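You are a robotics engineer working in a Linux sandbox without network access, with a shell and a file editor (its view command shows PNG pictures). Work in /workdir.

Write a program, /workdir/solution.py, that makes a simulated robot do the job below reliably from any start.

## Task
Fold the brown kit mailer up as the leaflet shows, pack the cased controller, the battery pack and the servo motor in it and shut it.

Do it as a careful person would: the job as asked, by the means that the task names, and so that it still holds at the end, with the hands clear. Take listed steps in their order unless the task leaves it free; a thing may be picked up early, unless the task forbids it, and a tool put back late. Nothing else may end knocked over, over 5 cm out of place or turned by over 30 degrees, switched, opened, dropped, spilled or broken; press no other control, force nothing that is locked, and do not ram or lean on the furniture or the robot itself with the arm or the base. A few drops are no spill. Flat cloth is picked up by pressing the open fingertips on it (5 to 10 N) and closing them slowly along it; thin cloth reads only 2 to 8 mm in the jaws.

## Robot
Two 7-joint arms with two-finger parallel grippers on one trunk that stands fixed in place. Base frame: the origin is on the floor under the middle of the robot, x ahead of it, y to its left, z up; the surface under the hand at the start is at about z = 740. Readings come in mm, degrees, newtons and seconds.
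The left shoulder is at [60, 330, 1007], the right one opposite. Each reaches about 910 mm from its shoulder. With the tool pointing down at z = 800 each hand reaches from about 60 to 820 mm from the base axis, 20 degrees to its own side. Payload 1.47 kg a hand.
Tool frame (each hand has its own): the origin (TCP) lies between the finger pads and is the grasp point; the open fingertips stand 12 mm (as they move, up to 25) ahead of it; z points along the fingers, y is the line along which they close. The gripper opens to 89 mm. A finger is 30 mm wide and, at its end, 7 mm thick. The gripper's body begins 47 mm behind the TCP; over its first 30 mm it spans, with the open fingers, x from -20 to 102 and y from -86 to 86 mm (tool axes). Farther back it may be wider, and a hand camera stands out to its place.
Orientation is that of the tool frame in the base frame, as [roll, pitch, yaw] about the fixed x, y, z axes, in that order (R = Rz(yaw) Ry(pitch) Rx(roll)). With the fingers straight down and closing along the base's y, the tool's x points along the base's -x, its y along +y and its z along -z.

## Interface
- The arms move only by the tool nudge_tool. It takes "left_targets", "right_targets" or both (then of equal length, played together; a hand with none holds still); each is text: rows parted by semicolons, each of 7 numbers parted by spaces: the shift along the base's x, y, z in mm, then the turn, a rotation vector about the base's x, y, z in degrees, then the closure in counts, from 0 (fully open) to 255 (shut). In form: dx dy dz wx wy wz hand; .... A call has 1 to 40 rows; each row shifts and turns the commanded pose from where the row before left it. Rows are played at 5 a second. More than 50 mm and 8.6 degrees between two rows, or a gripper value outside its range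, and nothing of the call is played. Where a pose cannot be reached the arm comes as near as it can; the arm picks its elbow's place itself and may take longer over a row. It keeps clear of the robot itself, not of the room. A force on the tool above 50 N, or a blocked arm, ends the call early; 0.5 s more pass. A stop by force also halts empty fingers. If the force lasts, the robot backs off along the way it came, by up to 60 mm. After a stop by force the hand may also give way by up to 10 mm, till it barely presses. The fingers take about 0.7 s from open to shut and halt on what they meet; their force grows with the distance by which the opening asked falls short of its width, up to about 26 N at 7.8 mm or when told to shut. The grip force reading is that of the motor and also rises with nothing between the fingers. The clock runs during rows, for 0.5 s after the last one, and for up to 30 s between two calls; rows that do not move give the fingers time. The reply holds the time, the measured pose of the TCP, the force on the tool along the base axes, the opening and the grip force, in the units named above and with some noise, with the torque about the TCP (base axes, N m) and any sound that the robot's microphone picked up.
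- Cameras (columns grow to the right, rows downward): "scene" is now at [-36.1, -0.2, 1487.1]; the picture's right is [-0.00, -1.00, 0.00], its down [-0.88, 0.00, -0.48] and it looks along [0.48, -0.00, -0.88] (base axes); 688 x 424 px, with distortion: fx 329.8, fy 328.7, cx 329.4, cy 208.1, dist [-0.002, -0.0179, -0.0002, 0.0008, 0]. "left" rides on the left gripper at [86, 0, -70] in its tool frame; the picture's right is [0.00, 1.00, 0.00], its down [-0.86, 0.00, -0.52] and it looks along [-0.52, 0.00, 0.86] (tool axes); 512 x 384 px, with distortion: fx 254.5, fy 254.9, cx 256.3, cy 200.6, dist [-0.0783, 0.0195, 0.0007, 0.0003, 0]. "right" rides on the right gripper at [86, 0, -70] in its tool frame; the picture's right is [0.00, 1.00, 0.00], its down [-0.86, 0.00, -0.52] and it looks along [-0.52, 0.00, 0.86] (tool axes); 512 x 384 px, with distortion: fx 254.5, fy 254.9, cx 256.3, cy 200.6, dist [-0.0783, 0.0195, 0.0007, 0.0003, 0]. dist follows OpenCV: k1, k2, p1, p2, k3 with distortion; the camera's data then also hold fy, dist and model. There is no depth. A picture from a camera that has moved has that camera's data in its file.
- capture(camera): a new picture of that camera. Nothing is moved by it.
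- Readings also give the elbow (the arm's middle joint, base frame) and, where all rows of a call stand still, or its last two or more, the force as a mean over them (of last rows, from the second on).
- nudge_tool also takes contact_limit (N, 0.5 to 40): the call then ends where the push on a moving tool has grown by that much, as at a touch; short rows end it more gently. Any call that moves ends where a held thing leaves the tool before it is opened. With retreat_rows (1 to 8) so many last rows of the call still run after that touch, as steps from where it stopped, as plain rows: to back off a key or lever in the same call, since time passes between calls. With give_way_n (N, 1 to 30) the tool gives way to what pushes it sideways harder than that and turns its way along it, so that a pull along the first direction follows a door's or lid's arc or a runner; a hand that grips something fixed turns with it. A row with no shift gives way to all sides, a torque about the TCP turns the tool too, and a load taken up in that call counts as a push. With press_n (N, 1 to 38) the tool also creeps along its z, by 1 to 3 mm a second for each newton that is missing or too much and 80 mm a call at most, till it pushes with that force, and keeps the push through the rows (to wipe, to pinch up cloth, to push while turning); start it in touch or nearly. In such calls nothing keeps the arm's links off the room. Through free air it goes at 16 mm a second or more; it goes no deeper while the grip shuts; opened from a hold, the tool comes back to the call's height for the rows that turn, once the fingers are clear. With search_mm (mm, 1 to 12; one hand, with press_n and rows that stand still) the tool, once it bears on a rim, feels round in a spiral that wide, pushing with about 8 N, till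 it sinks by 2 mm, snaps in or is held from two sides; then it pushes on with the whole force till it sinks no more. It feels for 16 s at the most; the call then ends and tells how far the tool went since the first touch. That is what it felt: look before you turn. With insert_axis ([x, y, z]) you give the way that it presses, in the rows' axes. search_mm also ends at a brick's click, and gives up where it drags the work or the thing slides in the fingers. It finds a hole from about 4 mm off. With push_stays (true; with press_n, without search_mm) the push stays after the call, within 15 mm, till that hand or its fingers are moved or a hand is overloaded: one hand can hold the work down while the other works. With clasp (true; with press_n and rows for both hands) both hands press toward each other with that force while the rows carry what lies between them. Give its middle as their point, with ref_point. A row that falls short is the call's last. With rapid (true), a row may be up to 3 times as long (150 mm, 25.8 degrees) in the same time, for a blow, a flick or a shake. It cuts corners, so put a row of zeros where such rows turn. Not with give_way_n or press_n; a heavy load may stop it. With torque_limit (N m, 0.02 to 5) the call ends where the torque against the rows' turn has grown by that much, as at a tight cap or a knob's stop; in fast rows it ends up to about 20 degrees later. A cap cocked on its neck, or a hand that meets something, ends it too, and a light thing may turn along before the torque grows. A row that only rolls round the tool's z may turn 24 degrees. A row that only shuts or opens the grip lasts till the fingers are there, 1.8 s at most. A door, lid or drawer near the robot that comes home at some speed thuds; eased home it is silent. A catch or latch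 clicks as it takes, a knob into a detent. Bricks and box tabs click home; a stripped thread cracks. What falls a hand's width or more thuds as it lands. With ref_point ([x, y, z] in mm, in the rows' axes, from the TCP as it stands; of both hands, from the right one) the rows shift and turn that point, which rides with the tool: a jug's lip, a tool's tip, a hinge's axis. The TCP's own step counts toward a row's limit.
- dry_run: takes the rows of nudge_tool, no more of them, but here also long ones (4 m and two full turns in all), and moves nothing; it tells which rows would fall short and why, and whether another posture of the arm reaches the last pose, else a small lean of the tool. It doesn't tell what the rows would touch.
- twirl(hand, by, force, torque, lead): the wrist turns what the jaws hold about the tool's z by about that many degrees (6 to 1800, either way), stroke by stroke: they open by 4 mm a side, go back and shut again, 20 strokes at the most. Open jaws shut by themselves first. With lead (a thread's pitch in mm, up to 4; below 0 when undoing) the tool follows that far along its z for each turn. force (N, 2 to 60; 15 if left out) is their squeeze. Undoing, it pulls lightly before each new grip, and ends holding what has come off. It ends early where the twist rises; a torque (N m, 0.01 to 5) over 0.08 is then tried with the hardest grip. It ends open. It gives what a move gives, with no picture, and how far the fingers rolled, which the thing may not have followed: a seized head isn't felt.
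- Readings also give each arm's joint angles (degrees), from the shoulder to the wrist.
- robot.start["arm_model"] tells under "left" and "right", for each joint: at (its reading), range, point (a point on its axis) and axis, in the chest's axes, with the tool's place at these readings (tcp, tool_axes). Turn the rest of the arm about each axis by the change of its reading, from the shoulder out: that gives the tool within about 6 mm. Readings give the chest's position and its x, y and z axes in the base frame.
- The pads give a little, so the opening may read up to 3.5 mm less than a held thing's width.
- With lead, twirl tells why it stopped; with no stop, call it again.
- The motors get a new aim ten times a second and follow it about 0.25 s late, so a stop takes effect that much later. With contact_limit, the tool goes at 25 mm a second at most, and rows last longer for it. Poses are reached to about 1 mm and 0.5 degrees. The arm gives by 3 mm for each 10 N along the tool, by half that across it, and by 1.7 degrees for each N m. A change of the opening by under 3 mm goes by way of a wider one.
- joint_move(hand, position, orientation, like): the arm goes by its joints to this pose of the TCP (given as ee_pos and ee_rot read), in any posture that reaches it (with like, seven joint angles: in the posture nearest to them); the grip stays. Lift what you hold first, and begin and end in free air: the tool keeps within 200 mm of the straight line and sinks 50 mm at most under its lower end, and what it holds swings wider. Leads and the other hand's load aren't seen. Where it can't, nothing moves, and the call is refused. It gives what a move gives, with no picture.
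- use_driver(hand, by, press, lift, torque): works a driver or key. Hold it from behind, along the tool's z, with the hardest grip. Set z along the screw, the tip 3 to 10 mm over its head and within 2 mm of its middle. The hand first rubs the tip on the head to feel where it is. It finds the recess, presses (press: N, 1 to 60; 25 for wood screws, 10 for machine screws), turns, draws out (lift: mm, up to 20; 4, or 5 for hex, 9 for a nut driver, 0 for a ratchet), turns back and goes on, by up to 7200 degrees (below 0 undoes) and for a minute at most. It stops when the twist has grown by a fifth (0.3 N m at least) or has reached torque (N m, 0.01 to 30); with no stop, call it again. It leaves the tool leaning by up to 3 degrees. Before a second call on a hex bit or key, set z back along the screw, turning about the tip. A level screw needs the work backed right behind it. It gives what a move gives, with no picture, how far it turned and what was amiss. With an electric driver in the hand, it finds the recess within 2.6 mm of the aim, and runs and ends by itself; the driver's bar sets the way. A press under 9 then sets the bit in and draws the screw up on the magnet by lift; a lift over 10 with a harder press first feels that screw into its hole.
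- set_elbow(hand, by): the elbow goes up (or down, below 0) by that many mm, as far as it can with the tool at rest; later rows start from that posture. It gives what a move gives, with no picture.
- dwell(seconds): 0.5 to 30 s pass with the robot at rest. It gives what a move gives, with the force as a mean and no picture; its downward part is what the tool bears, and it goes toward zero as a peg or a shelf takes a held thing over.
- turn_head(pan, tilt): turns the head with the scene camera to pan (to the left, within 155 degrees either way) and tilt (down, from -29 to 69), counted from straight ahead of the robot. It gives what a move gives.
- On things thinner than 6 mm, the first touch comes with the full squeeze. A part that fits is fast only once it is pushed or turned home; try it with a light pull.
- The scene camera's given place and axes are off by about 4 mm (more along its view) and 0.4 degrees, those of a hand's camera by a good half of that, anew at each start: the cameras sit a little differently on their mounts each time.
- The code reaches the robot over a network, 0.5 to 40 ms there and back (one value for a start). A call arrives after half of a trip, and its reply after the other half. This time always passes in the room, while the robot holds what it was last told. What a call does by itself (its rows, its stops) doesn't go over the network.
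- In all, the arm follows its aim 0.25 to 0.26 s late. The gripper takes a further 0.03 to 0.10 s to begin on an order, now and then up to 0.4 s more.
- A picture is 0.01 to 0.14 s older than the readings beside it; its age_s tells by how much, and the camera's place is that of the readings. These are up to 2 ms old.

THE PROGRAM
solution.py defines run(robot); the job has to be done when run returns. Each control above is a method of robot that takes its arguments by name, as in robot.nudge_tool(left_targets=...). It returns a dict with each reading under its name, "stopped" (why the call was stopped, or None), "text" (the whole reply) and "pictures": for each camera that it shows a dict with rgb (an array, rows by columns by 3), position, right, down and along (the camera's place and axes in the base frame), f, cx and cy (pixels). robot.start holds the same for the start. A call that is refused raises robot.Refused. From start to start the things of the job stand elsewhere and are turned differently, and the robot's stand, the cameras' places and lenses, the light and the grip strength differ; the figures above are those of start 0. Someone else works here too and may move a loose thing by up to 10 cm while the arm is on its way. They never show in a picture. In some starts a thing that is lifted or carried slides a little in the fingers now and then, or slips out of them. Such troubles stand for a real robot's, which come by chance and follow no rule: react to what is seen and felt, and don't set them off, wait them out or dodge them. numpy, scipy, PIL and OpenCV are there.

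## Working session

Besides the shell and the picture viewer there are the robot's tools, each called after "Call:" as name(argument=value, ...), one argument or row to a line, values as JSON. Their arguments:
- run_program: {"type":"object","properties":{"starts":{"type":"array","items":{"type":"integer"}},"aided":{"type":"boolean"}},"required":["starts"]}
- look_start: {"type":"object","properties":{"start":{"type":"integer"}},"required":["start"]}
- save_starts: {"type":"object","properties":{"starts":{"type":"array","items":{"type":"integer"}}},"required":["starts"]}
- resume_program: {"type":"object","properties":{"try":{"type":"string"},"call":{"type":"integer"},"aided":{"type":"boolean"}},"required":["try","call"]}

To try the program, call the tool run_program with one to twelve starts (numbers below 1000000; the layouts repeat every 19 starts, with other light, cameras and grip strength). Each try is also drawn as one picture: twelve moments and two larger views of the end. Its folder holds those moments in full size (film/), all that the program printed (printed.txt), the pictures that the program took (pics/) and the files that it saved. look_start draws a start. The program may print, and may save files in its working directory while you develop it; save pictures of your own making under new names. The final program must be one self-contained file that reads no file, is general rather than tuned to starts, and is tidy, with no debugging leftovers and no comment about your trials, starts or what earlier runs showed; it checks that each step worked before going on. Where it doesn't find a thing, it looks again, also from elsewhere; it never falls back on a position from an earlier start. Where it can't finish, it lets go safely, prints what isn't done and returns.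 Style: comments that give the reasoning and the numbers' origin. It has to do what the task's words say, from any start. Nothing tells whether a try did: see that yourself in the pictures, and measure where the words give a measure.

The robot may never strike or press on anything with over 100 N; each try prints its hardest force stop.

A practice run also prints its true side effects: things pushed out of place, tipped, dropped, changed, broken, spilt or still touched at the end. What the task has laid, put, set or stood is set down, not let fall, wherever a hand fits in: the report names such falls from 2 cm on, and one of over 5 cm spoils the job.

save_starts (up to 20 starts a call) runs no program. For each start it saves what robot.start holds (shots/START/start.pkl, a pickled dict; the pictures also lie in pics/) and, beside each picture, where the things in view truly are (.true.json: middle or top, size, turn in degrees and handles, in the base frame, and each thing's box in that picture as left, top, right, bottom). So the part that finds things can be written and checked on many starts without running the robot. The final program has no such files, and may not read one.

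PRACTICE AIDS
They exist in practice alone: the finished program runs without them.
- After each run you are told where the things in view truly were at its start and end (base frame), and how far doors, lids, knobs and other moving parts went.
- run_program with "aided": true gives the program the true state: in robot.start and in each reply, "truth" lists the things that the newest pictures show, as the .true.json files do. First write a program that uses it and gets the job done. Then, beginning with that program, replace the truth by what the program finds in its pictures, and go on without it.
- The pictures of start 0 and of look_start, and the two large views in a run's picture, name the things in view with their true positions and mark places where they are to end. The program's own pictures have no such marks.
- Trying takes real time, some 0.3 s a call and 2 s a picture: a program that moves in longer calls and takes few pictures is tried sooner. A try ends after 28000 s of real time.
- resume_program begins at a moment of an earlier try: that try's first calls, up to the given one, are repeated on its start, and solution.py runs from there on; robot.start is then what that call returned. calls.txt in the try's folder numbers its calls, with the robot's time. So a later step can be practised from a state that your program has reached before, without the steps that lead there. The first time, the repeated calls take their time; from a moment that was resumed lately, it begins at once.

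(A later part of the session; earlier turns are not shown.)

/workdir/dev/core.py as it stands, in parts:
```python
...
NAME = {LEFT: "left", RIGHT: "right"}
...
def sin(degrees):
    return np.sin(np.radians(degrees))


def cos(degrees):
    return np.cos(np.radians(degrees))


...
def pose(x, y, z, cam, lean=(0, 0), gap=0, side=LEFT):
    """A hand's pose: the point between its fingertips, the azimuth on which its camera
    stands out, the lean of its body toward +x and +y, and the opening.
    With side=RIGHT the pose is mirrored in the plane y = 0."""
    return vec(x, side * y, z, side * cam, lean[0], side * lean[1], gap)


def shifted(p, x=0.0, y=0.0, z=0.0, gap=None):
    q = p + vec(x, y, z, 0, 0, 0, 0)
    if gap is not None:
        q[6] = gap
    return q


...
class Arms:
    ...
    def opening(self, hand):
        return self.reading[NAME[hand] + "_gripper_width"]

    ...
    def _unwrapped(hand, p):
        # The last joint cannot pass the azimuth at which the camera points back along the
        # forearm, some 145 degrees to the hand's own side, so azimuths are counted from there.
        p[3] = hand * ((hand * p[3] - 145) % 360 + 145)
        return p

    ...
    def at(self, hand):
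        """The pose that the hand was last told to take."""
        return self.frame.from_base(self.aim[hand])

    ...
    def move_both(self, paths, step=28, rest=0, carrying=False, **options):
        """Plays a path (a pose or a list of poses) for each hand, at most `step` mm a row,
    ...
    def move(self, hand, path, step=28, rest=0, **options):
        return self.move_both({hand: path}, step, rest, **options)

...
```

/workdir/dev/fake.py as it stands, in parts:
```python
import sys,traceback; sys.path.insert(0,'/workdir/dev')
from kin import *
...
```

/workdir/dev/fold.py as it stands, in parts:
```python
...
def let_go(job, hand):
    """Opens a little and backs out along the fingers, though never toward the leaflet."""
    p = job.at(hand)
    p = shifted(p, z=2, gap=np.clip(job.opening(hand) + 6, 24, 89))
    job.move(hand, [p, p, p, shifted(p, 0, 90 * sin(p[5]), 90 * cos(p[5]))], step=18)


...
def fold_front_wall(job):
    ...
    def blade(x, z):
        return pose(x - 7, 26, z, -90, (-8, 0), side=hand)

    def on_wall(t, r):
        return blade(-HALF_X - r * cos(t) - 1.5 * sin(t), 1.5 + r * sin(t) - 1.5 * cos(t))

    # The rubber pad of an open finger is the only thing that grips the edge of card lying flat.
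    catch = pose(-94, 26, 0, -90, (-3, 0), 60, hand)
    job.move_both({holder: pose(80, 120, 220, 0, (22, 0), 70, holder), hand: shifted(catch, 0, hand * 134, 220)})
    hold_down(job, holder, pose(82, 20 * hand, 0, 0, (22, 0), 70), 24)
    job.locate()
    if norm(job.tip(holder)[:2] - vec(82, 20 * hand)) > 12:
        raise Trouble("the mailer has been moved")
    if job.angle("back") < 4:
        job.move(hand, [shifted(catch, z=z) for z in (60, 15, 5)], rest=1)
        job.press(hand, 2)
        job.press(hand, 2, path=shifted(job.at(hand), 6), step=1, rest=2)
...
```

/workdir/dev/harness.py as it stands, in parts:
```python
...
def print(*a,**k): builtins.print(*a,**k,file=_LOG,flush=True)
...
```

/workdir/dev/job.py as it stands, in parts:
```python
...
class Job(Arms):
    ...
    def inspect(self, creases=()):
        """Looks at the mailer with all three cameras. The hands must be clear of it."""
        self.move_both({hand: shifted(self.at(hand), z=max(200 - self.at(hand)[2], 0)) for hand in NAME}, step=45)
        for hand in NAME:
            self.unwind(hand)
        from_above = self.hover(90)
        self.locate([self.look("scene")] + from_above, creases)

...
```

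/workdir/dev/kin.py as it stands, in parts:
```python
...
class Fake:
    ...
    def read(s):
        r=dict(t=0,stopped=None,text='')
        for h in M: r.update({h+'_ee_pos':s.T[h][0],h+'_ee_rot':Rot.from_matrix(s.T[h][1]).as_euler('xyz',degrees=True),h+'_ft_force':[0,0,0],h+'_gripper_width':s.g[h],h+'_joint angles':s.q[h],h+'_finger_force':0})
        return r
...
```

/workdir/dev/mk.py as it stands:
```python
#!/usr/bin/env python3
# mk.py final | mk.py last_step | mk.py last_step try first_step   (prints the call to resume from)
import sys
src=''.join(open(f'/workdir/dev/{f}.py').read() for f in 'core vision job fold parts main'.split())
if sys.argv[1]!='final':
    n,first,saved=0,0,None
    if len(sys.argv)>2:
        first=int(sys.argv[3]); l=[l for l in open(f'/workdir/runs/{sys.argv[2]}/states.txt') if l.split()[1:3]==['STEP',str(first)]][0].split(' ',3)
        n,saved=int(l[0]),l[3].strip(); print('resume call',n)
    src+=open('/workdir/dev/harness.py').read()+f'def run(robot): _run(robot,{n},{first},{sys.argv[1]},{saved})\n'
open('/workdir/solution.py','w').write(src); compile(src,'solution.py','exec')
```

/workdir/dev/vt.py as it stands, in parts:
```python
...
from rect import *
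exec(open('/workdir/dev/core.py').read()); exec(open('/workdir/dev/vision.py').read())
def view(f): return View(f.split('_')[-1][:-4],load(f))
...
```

```bash
cd /workdir; sed -i "s/stopped=None,text='')/stopped=None,text='click')/" dev/kin.py; cat > dev/f.sh <<'E'
#!/bin/bash
cd /workdir; export OMP_NUM_THREADS=1 OPENBLAS_NUM_THREADS=1; (python3 dev/fake.py "range(10)" $@ > /tmp/a.txt 2>&1 &  python3 dev/fake.py "range(10,19)" $@ > /tmp/b.txt 2>&1; wait); cat /tmp/a.txt /tmp/b.txt
E
chmod +x dev/f.sh; time dev/f.sh
```

```text
core:156: UserWarning: Gimbal lock detected. Setting third angle to zero since it is not possible to uniquely determine all angles.
0 clear 34 finger-cam shut_lid:279 | J7 196 pack:118 | J6 17 pack:118  g[404 343]>[400 400]
1 clear 34 finger-cam shut_lid:279 | J7 202 pack:118 | J6 17 fold_front_wall:91  g[544 235]>[540 360] y[409 290]>[400 360]
2 clear 34 finger-cam shut_lid:279 | J7 170 shut_lid:284 | J6 19 hold_down:16  b[ 663 -156]>[ 619 -359]
3 clear 34 finger-cam shut_lid:279 | J7 170 shut_lid:284 | J6 12 fold_front_wall:91  g[405 164]>[400 360] y[304 238]>[520 360]
4 clear 34 finger-cam shut_lid:279 | J7 194 pack:118 | J6 15 fold_front_wall:91  b[ 609 -283]>[ 600 -360] g[473 210]>[480 360] y[570 176]>[600 360]
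5 clear 34 finger-cam shut_lid:279 | J7 205 pack:118 | J6 13 fold_front_wall:91  b[ 507 -214]>[ 500 -360] y[730 190]>[595 460]
6 clear 34 finger-cam shut_lid:279 | J7 200 pack:118 | J6 15 fold_front_wall:91  g[462 192]>[460 360] y[574 224]>[580 360]
7 clear 34 finger-cam shut_lid:279 | J7 208 pack:118 | J6 14 fold_front_wall:91  b[ 336 -272]>[ 340 -360] y[629 313]>[460 400]
8 clear 34 finger-cam shut_lid:279 | J7 204 pack:118 | J6 12 fold_front_wall:91  g[569 313]>[580 360] y[482 287]>[460 360]
9 clear 34 finger-cam shut_lid:279 | J7 170 shut_lid:284 | J6 18 pack:118  g[459 218]>[380 360]
core:156: UserWarning: Gimbal lock detected. Setting third angle to zero since it is not possible to uniquely determine all angles.
10 clear 34 finger-cam shut_lid:279 | J7 170 shut_lid:284 | J6 13 fold_front_wall:91  b[ 415 -284]>[ 420 -360] y[318 326]>[340 420]
11 clear 34 finger-cam shut_lid:279 | J7 170 pack:118 | J6 16 fold_front_wall:91  b[ 489 -306]>[ 480 -360] g[672 344]>[620 360] y[369 240]>[360 360]
12 clear 34 finger-cam shut_lid:279 | J7 170 shut_lid:284 | J6 12 fold_front_wall:91  g[457 275]>[460 360] y[543 129]>[580 360]
13 clear 34 finger-cam shut_lid:279 | J7 170 shut_lid:284 | J6 11 fold_front_wall:91  b[ 354 -233]>[ 360 -360]
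14 clear 29 palm-plug fold_front_wall:97 | J7 204 pack:118 | J6 17 pack:118 | IK 0.127 inspect:77 g[684 242]>[619 360] y[494 297]>[500 360]
15 clear 34 finger-cam shut_lid:279 | J7 170 shut_lid:284 | J6 14 fold_front_wall:91 | IK 0.047 fold_front_wall:91 g[537 191]>[540 360] y[393 175]>[400 360]
16 clear 34 finger-cam shut_lid:279 | J7 204 pack:118 | J6 17 set_down:53  b[ 474 -307]>[ 480 -360] g[588 271]>[580 360] y[736 134]>[455 363]
17 clear 34 finger-cam shut_lid:279 | J7 185 pack:118 | J6 15 fold_front_wall:91  b[ 495 -227]>[ 500 -360] g[534 271]>[540 360]
18 clear 34 finger-cam shut_lid:279 | J7 206 pack:118 | J6 12 fold_front_wall:91  g[417 220]>[360 360] y[465 320]>[480 360]
real	0m17.960s
user	0m33.964s
sys	0m0.388s
```

```bash
cd /workdir; python3 - <<'E'
s=open('dev/core.py').read()
s=s.replace("% 360 + 145)","% 360 - 215)")
open('dev/core.py','w').write(s)
s=open('dev/job.py').read()
s=s.replace('''        self.move_both({hand: shifted(self.at(hand), z=max(200 - self.at(hand)[2], 0)) for hand in NAME}, step=45)
''','''        def up_and_out(hand):
            x, y, z, cam = self.at(hand)[:4]
            return pose(x, hand * max(hand * y, 195), max(z, 195), cam, gap=self.at(hand)[6])

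        self.move_both({hand: up_and_out(hand) for hand in NAME}, step=45)
''')
open('dev/job.py','w').write(s)
s=open('dev/fold.py').read()
s=s.replace("job.move_both({holder: pose(80, 120, 220, 0, (22, 0), 70, holder), hand: shifted(catch, 0, hand * 134, 220)})","job.move_both({holder: pose(70, 120, 150, 0, (15, 0), 70, holder), hand: shifted(catch, 0, hand * 134, 120)})")
open('dev/fold.py','w').write(s)
s=open('dev/fake.py').read()
s=s.replace("import sys,traceback;","import warnings; warnings.simplefilter('ignore'); import sys,traceback;")
open('dev/fake.py','w').write(s)
E
dev/f.sh | cut -c1-130
```

```text
0 clear 34 finger-cam shut_lid:279 | J7 170 shut_lid:284 | J6 18 fold_front_wall:91  g[404 343]>[400 400]
1 clear 34 finger-cam shut_lid:279 | J7 170 shut_lid:284 | J6 17 fold_front_wall:91  g[544 235]>[540 360] y[409 290]>[400 360]
2 clear 34 finger-cam shut_lid:279 | J7 170 shut_lid:284 | J6 19 hold_down:16  b[ 663 -156]>[ 619 -359]
3 clear 34 finger-cam shut_lid:279 | J7 170 shut_lid:284 | J6 12 fold_front_wall:91  g[405 164]>[400 360] y[304 238]>[520 360]
4 clear 34 finger-cam shut_lid:279 | J7 170 shut_lid:284 | J6 15 fold_front_wall:91  b[ 609 -283]>[ 600 -360] g[473 210]>[480 360]
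5 clear 34 finger-cam shut_lid:279 | J7 170 shut_lid:284 | J6 13 fold_front_wall:91  b[ 507 -214]>[ 500 -360] y[730 190]>[595 460]
6 clear 34 finger-cam shut_lid:279 | J7 170 shut_lid:284 | J6 15 fold_front_wall:91  g[462 192]>[460 360] y[574 224]>[580 360]
7 clear 34 finger-cam shut_lid:279 | J7 170 shut_lid:284 | J6 13 fold_front_wall:91  b[ 336 -272]>[ 340 -360] y[629 313]>[460 400]
8 clear 34 finger-cam shut_lid:279 | J7 170 shut_lid:284 | J6 12 fold_front_wall:91  g[569 313]>[580 360] y[482 287]>[460 360]
9 clear 34 finger-cam shut_lid:279 | J7 170 shut_lid:284 | J6 20 hold_down:16  g[459 218]>[380 360]
10 clear 34 finger-cam shut_lid:279 | J7 170 shut_lid:284 | J6 13 fold_front_wall:91  b[ 415 -284]>[ 420 -360] y[318 326]>[340 420
11 clear 34 finger-cam shut_lid:279 | J7 170 shut_lid:284 | J6 16 fold_front_wall:91  b[ 489 -306]>[ 480 -360] g[672 344]>[620 360
12 clear 34 finger-cam shut_lid:279 | J7 170 shut_lid:284 | J6 12 fold_front_wall:91  g[457 275]>[460 360] y[543 129]>[580 360]
13 clear 34 finger-cam shut_lid:279 | J7 170 shut_lid:284 | J6 11 fold_front_wall:91  b[ 354 -233]>[ 360 -360]
14 clear 29 palm-plug fold_front_wall:97 | J7 169 shut_lid:284 | J6 19 pack:118 | IK 1.281 inspect:81 g[684 242]>[619 360] y[494 2
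15 clear 34 finger-cam shut_lid:279 | J7 170 shut_lid:284 | J6 14 fold_front_wall:91 | IK 0.048 fold_front_wall:91 g[537 191]>[540
16 clear 34 finger-cam shut_lid:279 | J7 170 shut_lid:284 | J6 17 set_down:53  b[ 474 -307]>[ 480 -360] g[588 271]>[580 360] y[736
17 clear 34 finger-cam shut_lid:279 | J7 171 shut_lid:284 | J6 15 fold_front_wall:91  b[ 495 -227]>[ 500 -360] g[534 271]>[540 360
18 clear 34 finger-cam shut_lid:279 | J7 170 shut_lid:284 | J6 12 fold_front_wall:91  g[417 220]>[360 360] y[465 320]>[480 360]
```

```bash
cd /workdir; cat >> dev/fake.py <<'E'
    if len(sys.argv)>4:
        for i,x in enumerate(L):
            if x[0]==sys.argv[4]: print(L[i-1][0],'%.3f %.0f'%x[1:3],x[5].round().astype(int),x[6].round().astype(int))
E
python3 dev/fake.py "[13,15]" 1 3 fold_front_wall:91 | cut -c1-150;  python3 dev/fake.py "[14]" 1 4 inspect:81 | cut -c1-150
```

```text
13 clear 46 palm-plug fold_front_wall:97 | J7 141 hover:44 | J6 11 fold_front_wall:91 
fold_front_wall:89 0.000 161 [ 22 -28   0 176   1  24 -93] [ 21  64  33  60 -11  71  68]
fold_front_wall:91 0.000 155 [ 22 -13  -1 174   1  11 -93] [ 21  64  33  60 -11  71  68]
15 clear 46 plug-palm fold_front_wall:97 | J7 144 hover:44 | J6 14 fold_front_wall:91 | IK 0.048 fold_front_wall:91
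fold_front_wall:89 0.048 151 [13 44 33 98 -2 47 79] [  25  -43  -10  181   -7   32 -106]
fold_front_wall:91 0.033 146 [13 44 33 98 -2 47 79] [  27  -24  -12  181   -7   14 -106]
14 clear 29 palm-plug fold_front_wall:97 | J7 150 bring:32 | J6 25 fold_front_wall:91 | IK 1.281 inspect:81
let_go:9 0.000 108 [  1   7  36 124 -10  45 -56] [ 21  76  12  11  -2 109  34]
inspect:81 0.259 91 [ -2   4  35 125  -6  48 -62] [ 22  89  11  -3  -3 123  31]
inspect:81 0.686 107 [ -4   1  34 124  -3  51 -68] [ 22  96   9  -3  -5 138  27]
inspect:81 0.928 150 [ -6  -1  32 124  -1  54 -73] [ 20  99   7  -3  -7 146  23]
inspect:81 1.119 199 [ -8  -2  30 123   1  58 -78] [ 17 101   6  -3  -9 152  18]
inspect:81 1.281 251 [-10  -3  28 121   1  61 -82] [ 15 102   4  -3 -11 156  13]
let_go:9 0.000 297 [ 16  -4  10 130   2  53 114] [ -4  -6   9 115   1  70  94]
inspect:81 0.000 290 [ 16  -6  10 127   1  59 115] [ -4  -6   9 115   1  70  94]
```

```bash
cd /workdir; python3 - <<'E'
s=open('dev/fold.py').read()
s=s.replace("hand: shifted(catch, 0, hand * 134, 120)})","hand: shifted(catch, 20, hand * 60, 120)})")
s=s.replace('''    p = job.at(hand)
    p = shifted(p, z=2, gap=np.clip(job.opening(hand) + 6, 24, 89))
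    job.move(hand, [p, p, p, shifted(p, 0, 90 * sin(p[5]), 90 * cos(p[5]))], step=18)
''','''    opened = shifted(job.at(hand), z=2, gap=np.clip(job.opening(hand) + 6, 24, 89))
    x, y, z, cam, _, lean, gap = opened
    job.move(hand, [opened] * 3 + [pose(x, y + 90 * sin(lean), z + 90 * cos(lean), cam, (0, lean), gap)], step=18)
''')
open('dev/fold.py','w').write(s)
E
dev/f.sh | cut -c1-115; dev/mk.py 99
```

```text
0 clear 34 finger-cam shut_lid:279 | J7 170 shut_lid:284 | J6 17 fold_front_wall:91  g[404 343]>[400 400]
1 clear 34 finger-cam shut_lid:279 | J7 170 shut_lid:284 | J6 17 fold_front_wall:91  g[544 235]>[540 360] y[409 290
2 clear 34 finger-cam shut_lid:279 | J7 170 shut_lid:284 | J6 19 hold_down:16  b[ 663 -156]>[ 619 -359]
3 clear 34 finger-cam shut_lid:279 | J7 170 shut_lid:284 | J6 12 fold_front_wall:91  g[405 164]>[400 360] y[304 238
4 clear 34 finger-cam shut_lid:279 | J7 170 shut_lid:284 | J6 15 fold_front_wall:91  b[ 609 -283]>[ 600 -360] g[473
5 clear 34 finger-cam shut_lid:279 | J7 170 shut_lid:284 | J6 13 fold_front_wall:91  b[ 507 -214]>[ 500 -360] y[730
6 clear 34 finger-cam shut_lid:279 | J7 170 shut_lid:284 | J6 15 fold_front_wall:91  g[462 192]>[460 360] y[574 224
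7 clear 34 finger-cam shut_lid:279 | J7 170 shut_lid:284 | J6 13 fold_front_wall:91  b[ 336 -272]>[ 340 -360] y[629
8 clear 34 finger-cam shut_lid:279 | J7 170 shut_lid:284 | J6 12 fold_front_wall:91  g[569 313]>[580 360] y[482 287
9 clear 34 finger-cam shut_lid:279 | J7 170 shut_lid:284 | J6 20 hold_down:16  g[459 218]>[380 360]
10 clear 34 finger-cam shut_lid:279 | J7 170 shut_lid:284 | J6 13 fold_front_wall:91  b[ 415 -284]>[ 420 -360] y[31
11 clear 34 finger-cam shut_lid:279 | J7 170 shut_lid:284 | J6 16 fold_front_wall:91  b[ 489 -306]>[ 480 -360] g[67
12 clear 34 finger-cam shut_lid:279 | J7 170 shut_lid:284 | J6 12 fold_front_wall:91  g[457 275]>[460 360] y[543 12
13 clear 34 finger-cam shut_lid:279 | J7 170 shut_lid:284 | J6 11 fold_front_wall:91  b[ 354 -233]>[ 360 -360]
14 clear -36 cam-elbow let_go:9 | J7 169 shut_lid:284 | J6 19 pack:118 | IK 1.275 inspect:81 g[684 242]>[619 360] y
15 clear 34 finger-cam shut_lid:279 | J7 170 shut_lid:284 | J6 14 fold_front_wall:91 | IK 0.046 fold_front_wall:91 
16 clear 34 finger-cam shut_lid:279 | J7 170 shut_lid:284 | J6 17 set_down:53  b[ 474 -307]>[ 480 -360] g[588 271]>
17 clear 34 finger-cam shut_lid:279 | J7 171 shut_lid:284 | J6 15 fold_front_wall:91  b[ 495 -227]>[ 500 -360] g[53
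18 clear 34 finger-cam shut_lid:279 | J7 170 shut_lid:284 | J6 12 fold_front_wall:91  g[417 220]>[360 360] y[465 32
```

Call:
run_program(
  starts=[7,0,8,14],
  aided=true,
)

```text
start 7: the program ran to its end; ended at 724 s after 310 calls; force stops 0; side effects: none; picture: runs/052_start7/film.png
truly, at the start (base frame, mm): brown kit mailer middle [438.0, 65.0, 741.0], turned -101.0 degrees; cased controller middle [336.0, -272.0, 749.0], turned -2.0 degrees; brown kit mailer inside top [442.0, 65.0, 743.0], turned -101.0 degrees; battery pack middle [576.0, 412.0, 748.0], turned -126.0 degrees; servo motor middle [629.0, 313.0, 750.0], turned -18.0 degrees; brown kit mailer right wall top middle [406.0, -103.0, 741.0], turned to 0.0 degrees (shut 90.0, open 0.0); brown kit mailer right inner wall middle [400.0, -138.0, 741.0], turned to 0.0 degrees (shut 90.0, open 0.0); brown kit mailer right outer wall middle [413.0, -68.0, 741.0], turned to -0.0 degrees (shut 90.0, open 0.0); brown kit mailer right back ear middle [501.0, -74.0, 741.0], turned to 0.0 degrees (shut 90.0, open 0.0); brown kit mailer right front ear middle [329.0, -41.0, 741.0], turned to -0.0 degrees (shut 90.0, open 0.0); brown kit mailer right lid wing middle [590.0, -82.0, 741.0], turned to 0.0 degrees (shut 90.0, open 0.0); brown kit mailer left inner wall middle [477.0, 269.0, 741.0], turned to 0.0 degrees (shut 90.0, open 0.0); brown kit mailer left wall top middle [471.0, 234.0, 741.0], turned to 0.0 degrees (shut 90.0, open 0.0); brown kit mailer back wall middle [526.0, 49.0, 741.0], turned to -0.0 degrees (shut 90.0, open 0.0); brown kit mailer left outer wall middle [464.0, 199.0, 741.0], turned to -0.0 degrees (shut 90.0, open 0.0); brown kit mailer left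 front ear middle [376.0, 205.0, 741.0], turned to -0.0 degrees (shut 90.0, open 0.0)
truly, at the end (base frame, mm): brown kit mailer left wall top middle [428.0, 102.0, 807.0], turned to 81.5 degrees (shut 90.0, open 0.0); brown kit mailer right wall top middle [424.0, -99.0, 807.0], turned to 82.2 degrees (shut 90.0, open 0.0); brown kit mailer left outer wall middle [428.0, 105.0, 774.0], turned to 89.6 degrees (shut 90.0, open 0.0); brown kit mailer left lid wing middle [429.0, 94.0, 780.0], turned to 89.1 degrees (shut 90.0, open 0.0); brown kit mailer left inner wall middle [428.0, 98.0, 776.0], turned to 97.8 degrees (shut 90.0, open 0.0); brown kit mailer right outer wall middle [424.0, -102.0, 774.0], turned to 89.6 degrees (shut 90.0, open 0.0); brown kit mailer right lid wing middle [425.0, -91.0, 780.0], turned to 89.7 degrees (shut 90.0, open 0.0); brown kit mailer right inner wall middle [424.0, -95.0, 775.0], turned to 97.1 degrees (shut 90.0, open 0.0); brown kit mailer lid middle [426.0, 2.0, 804.0], turned to 91.1 degrees (shut 90.0, open 0.0); brown kit mailer back wall middle [482.0, 0.0, 774.0], turned to 91.2 degrees (shut 90.0, open 0.0); brown kit mailer front wall middle [369.0, 3.0, 774.0], turned to 89.1 degrees (shut 90.0, open 0.0); leaflet middle [837.0, 80.0, 873.0], turned -91.0 degrees
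truly, parts that move: brown kit mailer right wall top turns from 90 (shut) to 0 (open) degrees: 0 at the start, 0 to 93.2 on the way, 82.2 at the end; brown kit mailer right inner wall turns from 90 (shut) to 0 (open) degrees: 0 at the start, 0 to 111.1 on the way, 97.1 at the end; brown kit mailer right outer wall turns from 90 (shut) to 0 (open) degrees: -0 at the start, -0 to 90.2 on the way, 89.6 at the end; brown kit mailer right back ear turns from 90 (shut) to 0 (open) degrees: 0 at the start, -1.2 to 142.4 on the way, 89.5 at the end; brown kit mailer right front ear turns from 90 (shut) to 0 (open) degrees: -0 at the start, -23 to 148.1 on the way, 89.5 at the end; brown kit mailer right lid wing turns from 90 (shut) to 0 (open) degrees: 0 at the start, -0.3 to 159 on the way, 89.7 at the end; brown kit mailer left inner wall turns from 90 (shut) to 0 (open) degrees: 0 at the start, 0 to 110.6 on the way, 97.8 at the end; brown kit mailer left wall top turns from 90 (shut) to 0 (open) degrees: 0 at the start, -0.3 to 99.3 on the way, 81.5 at the end

start 0: the program ran to its end; ended at 406 s after 179 calls; force stops 1, the hardest at 50 N; side effects: none; picture: runs/052_start0/film.png
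truly, at the start (base frame, mm): brown kit mailer middle [328.0, 77.0, 741.0], turned -92.0 degrees; cased controller middle [285.0, -394.0, 749.0], turned 126.0 degrees; brown kit mailer inside top [332.0, 76.0, 743.0], turned -92.0 degrees; battery pack middle [404.0, 343.0, 748.0], turned -171.0 degrees; servo motor middle [507.0, 344.0, 750.0], turned -96.0 degrees; brown kit mailer right back ear middle [411.0, -51.0, 742.0], turned to 0.0 degrees (shut 90.0, open 0.0); brown kit mailer right lid wing middle [500.0, -45.0, 741.0], turned to 0.0 degrees (shut 90.0, open 0.0); brown kit mailer right outer wall middle [323.0, -59.0, 742.0], turned to 0.0 degrees (shut 90.0, open 0.0); brown kit mailer right wall top middle [322.0, -95.0, 742.0], turned to 0.0 degrees (shut 90.0, open 0.0); brown kit mailer right inner wall middle [321.0, -130.0, 742.0], turned to 0.0 degrees (shut 90.0, open 0.0); brown kit mailer left inner wall middle [335.0, 284.0, 742.0], turned to 0.0 degrees (shut 90.0, open 0.0); brown kit mailer left wall top middle [333.0, 248.0, 742.0], turned to 0.0 degrees (shut 90.0, open 0.0); brown kit mailer lid middle [504.0, 71.0, 741.0], turned to -0.0 degrees (shut 90.0, open 0.0); brown kit mailer back wall middle [417.0, 74.0, 741.0], turned to -0.0 degrees (shut 90.0, open 0.0); brown kit mailer left outer wall middle [332.0, 213.0, 741.0], turned to 0.0 degrees (shut 90.0, open 0.0); brown kit mailer left back ear middle [419.0, 199.0, 741.0], turned to 0.0 degrees (shut 90.0, open 0.0)
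truly, at the end (base frame, mm): brown kit mailer middle [325.0, 36.0, 741.0], turned -66.0 degrees; cased controller middle [285.0, -394.0, 749.0], turned 126.0 degrees; brown kit mailer inside top [328.0, 38.0, 743.0], turned -66.0 degrees; servo motor middle [507.0, 344.0, 750.0], turned -96.0 degrees; brown kit mailer left lid wing middle [338.0, 169.0, 858.0], turned to -0.1 degrees (shut 90.0, open 0.0); brown kit mailer left front ear middle [210.0, 122.0, 770.0], turned to -5.5 degrees (shut 90.0, open 0.0); brown kit mailer front wall middle [262.0, 9.0, 771.0], turned to 68.3 degrees (shut 90.0, open 0.0); brown kit mailer lid middle [385.0, 62.0, 858.0], turned to 26.5 degrees (shut 90.0, open 0.0); brown kit mailer tuck flap middle [373.0, 57.0, 941.0], turned to -3.9 degrees (shut 90.0, open 0.0); brown kit mailer left outer wall middle [270.0, 161.0, 742.0], turned to 0.0 degrees (shut 90.0, open 0.0); brown kit mailer left back ear middle [335.0, 177.0, 771.0], turned to -0.8 degrees (shut 90.0, open 0.0); brown kit mailer left wall top middle [256.0, 193.0, 742.0], turned to -0.2 degrees (shut 90.0, open 0.0); brown kit mailer back wall middle [385.0, 62.0, 773.0], turned to 73.5 degrees (shut 90.0, open 0.0); brown kit mailer left inner wall middle [242.0, 226.0, 742.0], turned to 0.3 degrees (shut 90.0, open 0.0); brown kit mailer right lid wing middle [431.0, -44.0, 858.0], turned to -0.3 degrees (shut 90.0, open 0.0); brown kit mailer right front ear middle [310.0, -107.0, 770.0], turned to -5.4 degrees (shut 90.0, open 0.0)
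truly, parts that move: brown kit mailer right back ear turns from 90 (shut) to 0 (open) degrees: 0 at the start, -0.8 to 0.1 on the way, -0.8 at the end; brown kit mailer right lid wing turns from 90 (shut) to 0 (open) degrees: 0 at the start, -0.3 to 8.3 on the way, -0.3 at the end; brown kit mailer right outer wall turns from 90 (shut) to 0 (open) degrees: 0 at the start, 0 to 0.8 on the way, 0 at the end; brown kit mailer right wall top turns from 90 (shut) to 0 (open) degrees: 0 at the start, 0 to 0.1 on the way, 0 at the end; brown kit mailer right inner wall turns from 90 (shut) to 0 (open) degrees: 0 at the start, 0 to 0 on the way, -0 at the end; brown kit mailer left inner wall turns from 90 (shut) to 0 (open) degrees: 0 at the start, 0 to 0.4 on the way, 0.3 at the end; brown kit mailer left wall top turns from 90 (shut) to 0 (open) degrees: 0 at the start, -0.3 to 0 on the way, -0.2 at the end; brown kit mailer lid turns from 90 (shut) to 0 (open) degrees: -0 at the start, -0.5 to 54.3 on the way, 26.5 at the end

start 8: the program ran to its end; ended at 588 s after 245 calls; force stops 1, the hardest at 57 N; side effects: none; picture: runs/052_start8/film.png
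truly, at the start (base frame, mm): brown kit mailer middle [436.0, -46.0, 741.0], turned -54.0 degrees; cased controller middle [428.0, -451.0, 749.0], turned 21.0 degrees; brown kit mailer inside top [439.0, -44.0, 743.0], turned -54.0 degrees; battery pack middle [569.0, 313.0, 748.0], turned 2.0 degrees; servo motor middle [482.0, 287.0, 750.0], turned -45.0 degrees; brown kit mailer right front ear middle [437.0, -199.0, 741.0], turned to -0.0 degrees (shut 90.0, open 0.0); brown kit mailer left back ear middle [435.0, 106.0, 741.0], turned to 0.0 degrees (shut 90.0, open 0.0); brown kit mailer left lid wing middle [512.0, 151.0, 741.0], turned to 0.0 degrees (shut 90.0, open 0.0); brown kit mailer left inner wall middle [315.0, 122.0, 741.0], turned to 0.0 degrees (shut 90.0, open 0.0); brown kit mailer left wall top middle [336.0, 93.0, 741.0], turned to 0.0 degrees (shut 90.0, open 0.0); brown kit mailer right outer wall middle [515.0, -157.0, 741.0], turned to -0.0 degrees (shut 90.0, open 0.0); brown kit mailer left outer wall middle [357.0, 64.0, 741.0], turned to -0.0 degrees (shut 90.0, open 0.0); brown kit mailer front wall middle [364.0, -98.0, 741.0], turned to 0.0 degrees (shut 90.0, open 0.0); brown kit mailer right wall top middle [536.0, -186.0, 741.0], turned to 0.0 degrees (shut 90.0, open 0.0); brown kit mailer right inner wall middle [557.0, -215.0, 741.0], turned to 0.0 degrees (shut 90.0, open 0.0); brown kit mailer back wall middle [509.0, 5.0, 741.0], turned to -0.0 degrees (shut 90.0, open 0.0)
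truly, at the end (base frame, mm): brown kit mailer middle [444.0, 1.0, 741.0], turned -89.0 degrees; cased controller middle [428.0, -451.0, 749.0], turned 21.0 degrees; brown kit mailer inside top [448.0, 1.0, 743.0], turned -89.0 degrees; battery pack middle [580.0, 360.0, 748.0], turned 3.0 degrees; servo motor middle [458.0, 361.0, 750.0], turned -47.0 degrees; brown kit mailer tuck flap middle [526.0, 2.0, 944.0], turned to 1.5 degrees (shut 90.0, open 0.0); brown kit mailer right lid wing middle [519.0, -114.0, 860.0], turned to -1.1 degrees (shut 90.0, open 0.0); brown kit mailer right inner wall middle [447.0, -168.0, 793.0], turned to 43.6 degrees (shut 90.0, open 0.0); brown kit mailer right wall top middle [447.0, -168.0, 758.0], turned to 37.3 degrees (shut 90.0, open 0.0); brown kit mailer right front ear middle [411.0, -108.0, 774.0], turned to 70.5 degrees (shut 90.0, open 0.0); brown kit mailer left lid wing middle [515.0, 118.0, 861.0], turned to 0.3 degrees (shut 90.0, open 0.0); brown kit mailer lid middle [517.0, 2.0, 860.0], turned to 1.4 degrees (shut 90.0, open 0.0); brown kit mailer right back ear middle [482.0, -103.0, 776.0], turned to 79.8 degrees (shut 90.0, open 0.0); brown kit mailer right outer wall middle [446.0, -134.0, 749.0], turned to 12.7 degrees (shut 90.0, open 0.0); brown kit mailer front wall middle [386.0, 0.0, 774.0], turned to 86.5 degrees (shut 90.0, open 0.0); brown kit mailer back wall middle [506.0, 2.0, 774.0], turned to 81.7 degrees (shut 90.0, open 0.0)
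truly, parts that move: brown kit mailer right front ear turns from 90 (shut) to 0 (open) degrees: -0 at the start, -27.1 to 146.1 on the way, 70.5 at the end; brown kit mailer left back ear turns from 90 (shut) to 0 (open) degrees: 0 at the start, -1.1 to 145.1 on the way, 81.6 at the end; brown kit mailer left lid wing turns from 90 (shut) to 0 (open) degrees: 0 at the start, 0 to 8.8 on the way, 0.3 at the end; brown kit mailer left inner wall turns from 90 (shut) to 0 (open) degrees: 0 at the start, 0 to 0.3 on the way, 0.3 at the end; brown kit mailer left wall top turns from 90 (shut) to 0 (open) degrees: 0 at the start, 0 to 0.7 on the way, 0.7 at the end; brown kit mailer right outer wall turns from 90 (shut) to 0 (open) degrees: -0 at the start, -4.1 to 90.1 on the way, 12.7 at the end; brown kit mailer left outer wall turns from 90 (shut) to 0 (open) degrees: -0 at the start, -0 to 1.1 on the way, 0.3 at the end; brown kit mailer front wall turns from 90 (shut) to 0 (open) degrees: 0 at the start, -0.4 to 148.2 on the way, 86.5 at the end

start 14: the program ran to its end; ended at 156 s after 88 calls; force stops 0; side effects: none; picture: runs/052_start14/film.png
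truly, at the start (base frame, mm): brown kit mailer middle [554.0, -21.0, 741.0], turned -99.0 degrees; cased controller middle [591.0, -350.0, 749.0], turned -3.0 degrees; brown kit mailer inside top [558.0, -22.0, 743.0], turned -99.0 degrees; battery pack middle [684.0, 242.0, 748.0], turned 61.0 degrees; servo motor middle [494.0, 297.0, 750.0], turned -145.0 degrees; brown kit mailer left front ear middle [488.0, 117.0, 741.0], turned to -0.0 degrees (shut 90.0, open 0.0); brown kit mailer right front ear middle [447.0, -130.0, 741.0], turned to -0.0 degrees (shut 90.0, open 0.0); brown kit mailer right wall top middle [526.0, -191.0, 741.0], turned to 0.0 degrees (shut 90.0, open 0.0); brown kit mailer right inner wall middle [521.0, -225.0, 741.0], turned to 0.0 degrees (shut 90.0, open 0.0); brown kit mailer right outer wall middle [532.0, -155.0, 741.0], turned to -0.0 degrees (shut 90.0, open 0.0); brown kit mailer left wall top middle [582.0, 149.0, 741.0], turned to 0.0 degrees (shut 90.0, open 0.0); brown kit mailer left inner wall middle [588.0, 183.0, 741.0], turned to 0.0 degrees (shut 90.0, open 0.0); brown kit mailer left outer wall middle [576.0, 113.0, 741.0], turned to -0.0 degrees (shut 90.0, open 0.0); brown kit mailer front wall middle [467.0, -7.0, 741.0], turned to 0.0 degrees (shut 90.0, open 0.0); brown kit mailer right back ear middle [620.0, -159.0, 741.0], turned to 0.0 degrees (shut 90.0, open 0.0); brown kit mailer left back ear middle [661.0, 88.0, 741.0], turned to 0.0 degrees (shut 90.0, open 0.0)
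truly, at the end (base frame, mm): brown kit mailer middle [554.0, -21.0, 741.0], turned -99.0 degrees; cased controller middle [591.0, -350.0, 749.0], turned -3.0 degrees; brown kit mailer inside top [558.0, -22.0, 743.0], turned -99.0 degrees; battery pack middle [619.0, 360.0, 748.0], turned 62.0 degrees; servo motor middle [501.0, 360.0, 750.0], turned -146.0 degrees; brown kit mailer back wall middle [642.0, -35.0, 741.0], turned to -0.0 degrees (shut 90.0, open 0.0); brown kit mailer left front ear middle [488.0, 117.0, 741.0], turned to -0.0 degrees (shut 90.0, open 0.0); brown kit mailer lid middle [728.0, -50.0, 741.0], turned to -0.0 degrees (shut 90.0, open 0.0); brown kit mailer right back ear middle [620.0, -159.0, 741.0], turned to 0.0 degrees (shut 90.0, open 0.0); brown kit mailer front wall middle [467.0, -7.0, 741.0], turned to 0.0 degrees (shut 90.0, open 0.0); brown kit mailer left outer wall middle [576.0, 113.0, 741.0], turned to -0.0 degrees (shut 90.0, open 0.0); brown kit mailer left back ear middle [661.0, 88.0, 741.0], turned to 0.0 degrees (shut 90.0, open 0.0); brown kit mailer right lid wing middle [710.0, -164.0, 741.0], turned to 0.0 degrees (shut 90.0, open 0.0); brown kit mailer right outer wall middle [532.0, -155.0, 741.0], turned to -0.0 degrees (shut 90.0, open 0.0); brown kit mailer left wall top middle [582.0, 149.0, 741.0], turned to 0.0 degrees (shut 90.0, open 0.0); brown kit mailer left lid wing middle [747.0, 65.0, 741.0], turned to 0.0 degrees (shut 90.0, open 0.0)
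truly, parts that move: brown kit mailer left front ear turns from 90 (shut) to 0 (open) degrees: -0 at the start, -0 to -0 on the way, -0 at the end; brown kit mailer right front ear turns from 90 (shut) to 0 (open) degrees: -0 at the start, -0 to -0 on the way, -0 at the end; brown kit mailer right wall top turns from 90 (shut) to 0 (open) degrees: 0 at the start, 0 to 0 on the way, 0 at the end; brown kit mailer right inner wall turns from 90 (shut) to 0 (open) degrees: 0 at the start, 0 to 0 on the way, 0 at the end; brown kit mailer right outer wall turns from 90 (shut) to 0 (open) degrees: -0 at the start, -0 to -0 on the way, -0 at the end; brown kit mailer left wall top turns from 90 (shut) to 0 (open) degrees: 0 at the start, 0 to 0 on the way, 0 at the end; brown kit mailer left inner wall turns from 90 (shut) to 0 (open) degrees: 0 at the start, 0 to 0 on the way, 0 at the end; brown kit mailer left outer wall turns from 90 (shut) to 0 (open) degrees: -0 at the start, -0 to -0 on the way, -0 at the end
```

```bash
cd /workdir; grep -E "SEEN|==|!!|ITEMS" runs/052_start7/log.txt | cut -c1-230; echo; cut -c1-200 runs/052_start0/log.txt | sed -n '/== 2/,$p' | head -70
```

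```text
== 0 find the mailer call 0
== 1 clear the work place call 10
51 SEEN box(437.9 65.2 y-10.8 t0) mis0.001 | TRUE box(438 65 741 y-11 t0)
ITEMS b(-15 -434 9) y-2 t0 g(69 367 8) y-126 t0 y(-43 336 10) y-18 t0
== 2 fold up the front wall call 51
55 SEEN box(437.9 65.0 y-10.8 t0) mis0.001 | TRUE box(438 65 742 y-11 t0)
78 SEEN F=86 B=6 lfe=-8 rfe=-7 box(437.5 64.0 y-10.8 t6) mis0.000 | TRUE F=86 B=6 lfe=-8 rfe=-8 box(438 64 747 y-11 t6)
== 3 fold up the back wall call 78
94 SEEN F=91 B=46 lfe=-7 rfe=-8 box(343.8 19.2 y-0.0 t0) mis0.000 | TRUE F=86 B=44 lfe=-8 rfe=-8 rw=1 box(344 20 742 y0 t0)
107 SEEN F=86 B=80 lfe=-8 rfe=-8 box(343.4 19.6 y-0.4 t0) mis0.000 | TRUE F=86 B=80 lid=1 lfe=-8 rfe=-8 rw=1 box(344 20 741 y0 t0)
== 4 fold in the right ears call 107
123 SEEN F=86 B=74 lfe=-8 rfe=85 rbe=80 box(439.8 -0.8 y-0.1 t0) mis0.000 | TRUE F=86 B=74 lfe=-8 rfe=83 rbe=80 box(440 -1 741 y0 t0)
== 5 fold in the left ears call 123
139 SEEN F=86 B=75 lfe=85 rfe=85 lbe=82 rbe=79 box(439.1 2.1 y-0.2 t0) mis0.000 | TRUE F=86 B=74 lfe=84 rfe=83 lbe=81 rbe=80 box(440 2 741 y0 t0)
== 6 lock the right side wall call 139
149 SEEN F=91 B=91 lfe=85 rfe=85 lbe=82 rbe=80 box(442.4 -1.0 y0.1 t-1) mis0.000 | TRUE F=86 B=91 lid=2 tk=3 lfe=84 rfe=83 lbe=80 rbe=80 box(442 -1 742 y0 t0)
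166 SEEN F=85 B=91 lfe=86 rfe=83 lbe=82 rbe=82 box(443.3 0.3 y0.5 t0) mis0.000 | TRUE F=85 B=90 lid=1 tk=2 lfe=84 rfe=90 lbe=80 rbe=90 ro=90 rt=82 ri=97 box(444 0 741 y1 t0)
== 7 lock the left side wall call 166
176 SEEN F=81 B=90 lid=3 lfe=86 rfe=84 lbe=81 rbe=82 box(442.4 -1.6 y-0.4 t-0) mis0.000 | TRUE F=90 B=90 lid=2 tk=4 lfe=84 rfe=90 lbe=80 rbe=90 ro=90 rt=82 ri=97 box(442 -1 742 y0 t0)
193 SEEN F=90 B=89 lfe=83 rfe=83 lbe=83 rbe=82 box(441.2 -0.0 y-1.3 t-0) mis0.000 | TRUE F=90 B=89 lid=1 tk=1 lfe=90 rfe=90 lbe=90 rbe=90 lo=90 lt=81 li=98 ro=90 rt=82 ri=97 box(441 0 741 y-1 t0)
== 8 pack the cased controller call 193
213 SEEN F=90 B=89 lfe=82 rfe=82 lbe=82 rbe=82 box(441.1 0.0 y-1.3 t0) mis0.000 | TRUE F=90 B=89 lid=1 tk=1 lfe=90 rfe=90 lbe=90 rbe=90 lo=90 lt=81 li=98 ro=90 rt=82 ri=97 box(441 0 741 y-1 t0)
ITEMS b(-3 -53 12) y178 t0 g(128 414 8) y-126 t0 y(12 403 10) y-18 t0
== 9 pack the battery pack call 213
233 SEEN F=90 B=89 lfe=82 rfe=83 lbe=82 rbe=82 box(441.0 0.0 y-1.2 t0) mis0.012 | TRUE F=90 B=89 lid=1 tk=1 lfe=90 rfe=90 lbe=90 rbe=90 lo=90 lt=81 li=98 ro=90 rt=82 ri=97 box(441 0 741 y-1 t0)
ITEMS b(-3 -53 12) y178 t0 g(-1 55 11) y-1 t0 y(12 403 10) y-18 t0
== 10 pack the servo motor call 233
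252 SEEN F=90 B=89 lfe=82 rfe=83 lbe=82 rbe=82 box(440.9 0.1 y-1.2 t0) mis0.013 | TRUE F=90 B=89 lid=1 tk=1 lfe=90 rfe=90 lbe=90 rbe=90 lo=90 lt=81 li=98 ro=90 rt=82 ri=97 box(441 0 741 y-1 t0)
ITEMS b(-3 -60 12) y-180 t0 g(-1 55 11) y-1 t0 y(-4 -3 13) y178 t0
== 11 fold the lid's left wing call 252
266 SEEN F=89 B=90 lfe=83 rfe=82 lbe=83 rbe=82 lw=89 box(439.9 -2.0 y-0.1 t-0) mis0.014 | TRUE F=89 B=91 tk=1 lfe=90 rfe=90 lbe=90 rbe=90 lo=90 lt=82 li=98 ro=90 rt=82 ri=97 lw=90 box(440 -2 741 y0 t0)
== 12 fold the lid's right wing call 266
280 SEEN F=89 B=91 lfe=83 rfe=82 lbe=82 rbe=82 lw=88 rw=89 box(439.6 -0.8 y-0.2 t-0) mis0.015 | TRUE F=89 B=91 lfe=90 rfe=90 lbe=90 rbe=90 lo=90 lt=82 li=98 ro=90 rt=82 ri=97 lw=87 rw=90 box(440 -1 741 y0 t0)
== 13 fold the tuck flap call 280
294 SEEN F=90 B=91 tk=45 lfe=83 rfe=82 lbe=82 rbe=81 lw=87 rw=89 box(440.7 1.5 y0.1 t-0) mis0.015 | TRUE F=90 B=91 tk=39 lfe=90 rfe=90 lbe=90 rbe=90 lo=90 lt=82 li=98 ro=90 rt=82 ri=97 lw=87 rw=90 box(441 1 741 y0 t0)
== 14 shut the lid call 294
310 SEEN F=89 B=92 lid=84 tk=91 lfe=82 rfe=82 lbe=82 rbe=81 lw=87 rw=89 box(426.2 1.8 y-1.2 t0) mis0.000 | TRUE F=89 B=91 lid=91 tk=88 lfe=90 rfe=90 lbe=90 rbe=90 lo=90 lt=82 li=98 ro=90 rt=82 ri=97 lw=89 rw=90 box(426 2 741 y-1 t
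ITEMS b(-2 -61 12) y-180 t0 g(0 56 11) y-1 t0 y(-2 -4 13) y178 t0
== END F=89 B=91 lid=91 tk=88 lfe=90 rfe=90 lbe=90 rbe=90 lo=90 lt=82 li=98 ro=90 rt=82 ri=97 lw=89 rw=90 box(426 2 741 y-1 t0)

== 2 fold up the front wall call 40
41 t68 fold_front_w r(70 -118 150) F l(-74 86 121) F 
42 t71 hold_down r(82 22 10) F 
43 t73 hold_down r(81 24 8) F(-2.3 -5.3 20.6) w73.3 
44 SEEN tk=3 box(327.4 74.9 y-1.9 t0) mis0.001 | TRUE box(328 75 742 y-2 t0)
45 t76 fold_front_w l(-94 26 6) F 
46 t78 fold_front_w l(-94 26 2) F 
47 t80 fold_front_w l(-90 27 2) F(-5.4 -0.9 2.1) box(328 75 741 y-2 t0)
49 t84 lift_edge l(-52 26 36) F box(330 77 741 y-2 t0) row 9 (left hand): the held thing left the tool; the commanded p
!! TROUBLE the card's edge has slipped off the finger
50 t87 let_go l(-53 27 127) F 
51 t89 let_go r(83 24 98) F 
58 SEEN box(329.7 76.6 y-2.3 t0) mis0.001 | TRUE box(330 77 741 y-2 t0)
59 t107 fold_front_w r(69 -122 149) F l(-75 85 121) F 
60 t110 hold_down r(81 18 9) F 
61 t112 hold_down r(82 20 8) F(-2.8 -5.4 21.0) w73.1 box(330 77 742 y-2 t0)
62 SEEN box(329.6 76.5 y-2.3 t0) mis0.001 | TRUE box(330 77 742 y-2 t0)
63 t114 fold_front_w l(-94 26 5) F 
64 t116 fold_front_w l(-93 26 2) F 
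65 t118 fold_front_w l(-90 26 2) F(-5.2 -0.7 2.2) w61.1 
66 t123 lift_edge l(-83 29 36) F(-8.9 0.7 0.9) w61.6 F=5 B=9 box(334 78 751 y-3 t9)
67 t126 lift_edge l(-62 28 90) F(-7.5 2.4 2.2) w61.6 F=8 B=26 box(339 78 767 y-3 t27)
68 t130 fold_front_w l(-62 28 90) F(-8.2 2.6 3.0) w61.6 
69 t132 fold_front_w l(-113 27 56) F F=0 B=6 box(333 78 747 y-3 t6)
70 t134 fold_front_w l(-129 25 9) F 
71 t136 fold_front_w l(-129 25 9) F(-7.7 -1.4 0.9) 
72 t140 lift_edge l(-121 25 44) F(-6.2 -1.0 1.1) F=2 B=17 lo=2 box(336 78 758 y-3 t17)
73 t144 lift_edge l(-90 24 100) F B=6 box(333 79 747 y-3 t6)
74 t147 fold_front_w l(-90 24 100) F 
75 t154 fold_front_w l(-26 27 34) F(0.2 0.8 1.2) 
76 t162 fold_front_w l(-10 26 3) F(-4.7 2.0 10.0) B=-0 box(333 79 741 y-3 t0)
77 t168 fold_front_w l(-95 25 120) F B=4 box(333 79 745 y-3 t4)
78 t170 let_go r(79 17 84) F 
85 SEEN F=-3 B=5 tk=3 box(332.6 79.0 y-2.8 t5) mis0.000 | TRUE B=4 box(333 79 745 y-3 t4)
!! TROUBLE the front crease has sprung back to -3 degrees
86 t182 let_go l(10 193 287) F 
87 t184 let_go r(23 -199 287) F(0.9 -1.0 0.1) w86.5 
94 SEEN F=-3 B=5 box(332.6 78.9 y-2.8 t5) mis0.001 | TRUE B=4 box(333 79 745 y-3 t4)
95 t201 fold_front_w r(70 -120 151) F l(-75 87 121) F 
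96 t203 hold_down r(82 20 12) F(0.9 -0.2 1.1) 
97 t206 hold_down r(82 22 8) F(-2.2 -5.8 20.1) w73.3 
98 SEEN F=-3 B=6 tk=3 box(332.2 78.3 y-2.6 t5) mis0.001 | TRUE B=4 box(333 79 745 y-3 t4)
99 t209 fold_front_w l(-133 26 8) F 
100 t211 fold_front_w l(-125 27 6) F(-4.1 0.2 0.3) box(334 79 745 y-3 t4)
101 t215 lift_edge l(-118 27 42) F(-6.2 0.9 0.9) B=15 box(336 80 756 y-3 t15)
102 t219 lift_edge l(-91 26 99) F(-4.1 1.5 1.1) F=6 B=34 box(344 79 773 y-3 t34)
103 t222 fold_front_w l(-91 26 99) F(-3.9 1.5 0.9) 
104 t229 fold_front_w l(-25 25 35) F(-2.5 -1.3 3.5) F=134 B=-0 lfe=-1 box(337 80 741 y-3 t0)
105 t237 fold_front_w l(-19 25 26) F(-3.6 2.3 11.8) F=147 lfe=-24 rfe=-24 lo=0
106 t242 fold_front_w l(-98 28 118) F F=86 B=3 lfe=-8 box(337 80 745 y-3 t3)
107 t246 let_go r(79 21 85) F B=4 rfe=-8 box(333 78 746 y-3 t4)
114 SEEN F=86 B=5 lfe=-8 rfe=-8 box(332.2 78.4 y-2.8 t5) mis0.000 | TRUE F=86 B=4 lfe=-8 rfe=-8 box(333 78 746 y-3 t4)
== 3 fold up the back wall call 114
115 t258 raise_lid r(150 -231 201) F 
116 t261 bring l(-57 -22 33) F 
117 t262 bring l(-57 -22 33) F w2.8 box(331 78 746 y-3 t5)
118 t264 bring l(-58 -19 31) F w2.8 box(343 23 745 y0 t4)
119 t268 raise_lid l(-58 -20 23) F(-0.4 0.8 4.3) w2.8 F=90 box(344 22 741 y0 t0)
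120 t271 raise_lid r(240 -111 6) F box(344 21 741 y0 t0)
121 t274 raise_lid r(227 -111 7) F(2.3 -0.5 0.3) B=6 box(342 22 742 y0 t0)
122 t278 lift_edge r(218 -111 42) F(4.4 -0.7 0.6) B=16 lid=3 rw=4 box(340 22 742 y0 t0)
123 t281 lift_edge r(196 -112 87) F(4.8 -0.5 1.5) F=92 B=28 lid=9 rw=6 box(340 22 743 y0 t1)
124 t287 raise_lid r(21 -111 132) F(7.3 -1.1 3.5) F=88 B=74 lid=54 tk=-20 rw=8 box(342 22 742 y-1 t0)
125 t290 raise_lid r(262 -107 119) F B=30 lid=25 tk=-6 rw=1 box(344 23 742 y0 t0)
126 t292 let_go l(-59 -19 115) F F=86 box(344 23 741 y0 t0)
127 t296 fold_back_wa l(-2 205 111) F r(262 -39 119) F 
128 t297 hold_down l(-1 207 6) F 
129 t300 hold_down l(0 207 3) F(-3.9 1.3 18.0) w83.0 box(344 23 742 y0 t0)
130 SEEN F=91 B=44 tk=3 lfe=-7 rfe=-9 box(343.2 23.0 y0.4 t-0) mis0.000 | TRUE F=86 B=30 lid=25 tk=-6 lfe=-8 rfe=-8 rw=1 box(344 23 742 y0 t0)
132 t310 fold_back_wa r(18 21 42) F(3.9 -0.2 8.5) F=74 B=138 lid=27 tk=-4 lbe=-3 rw=-0 box(344 23 741 y0 t0)
```

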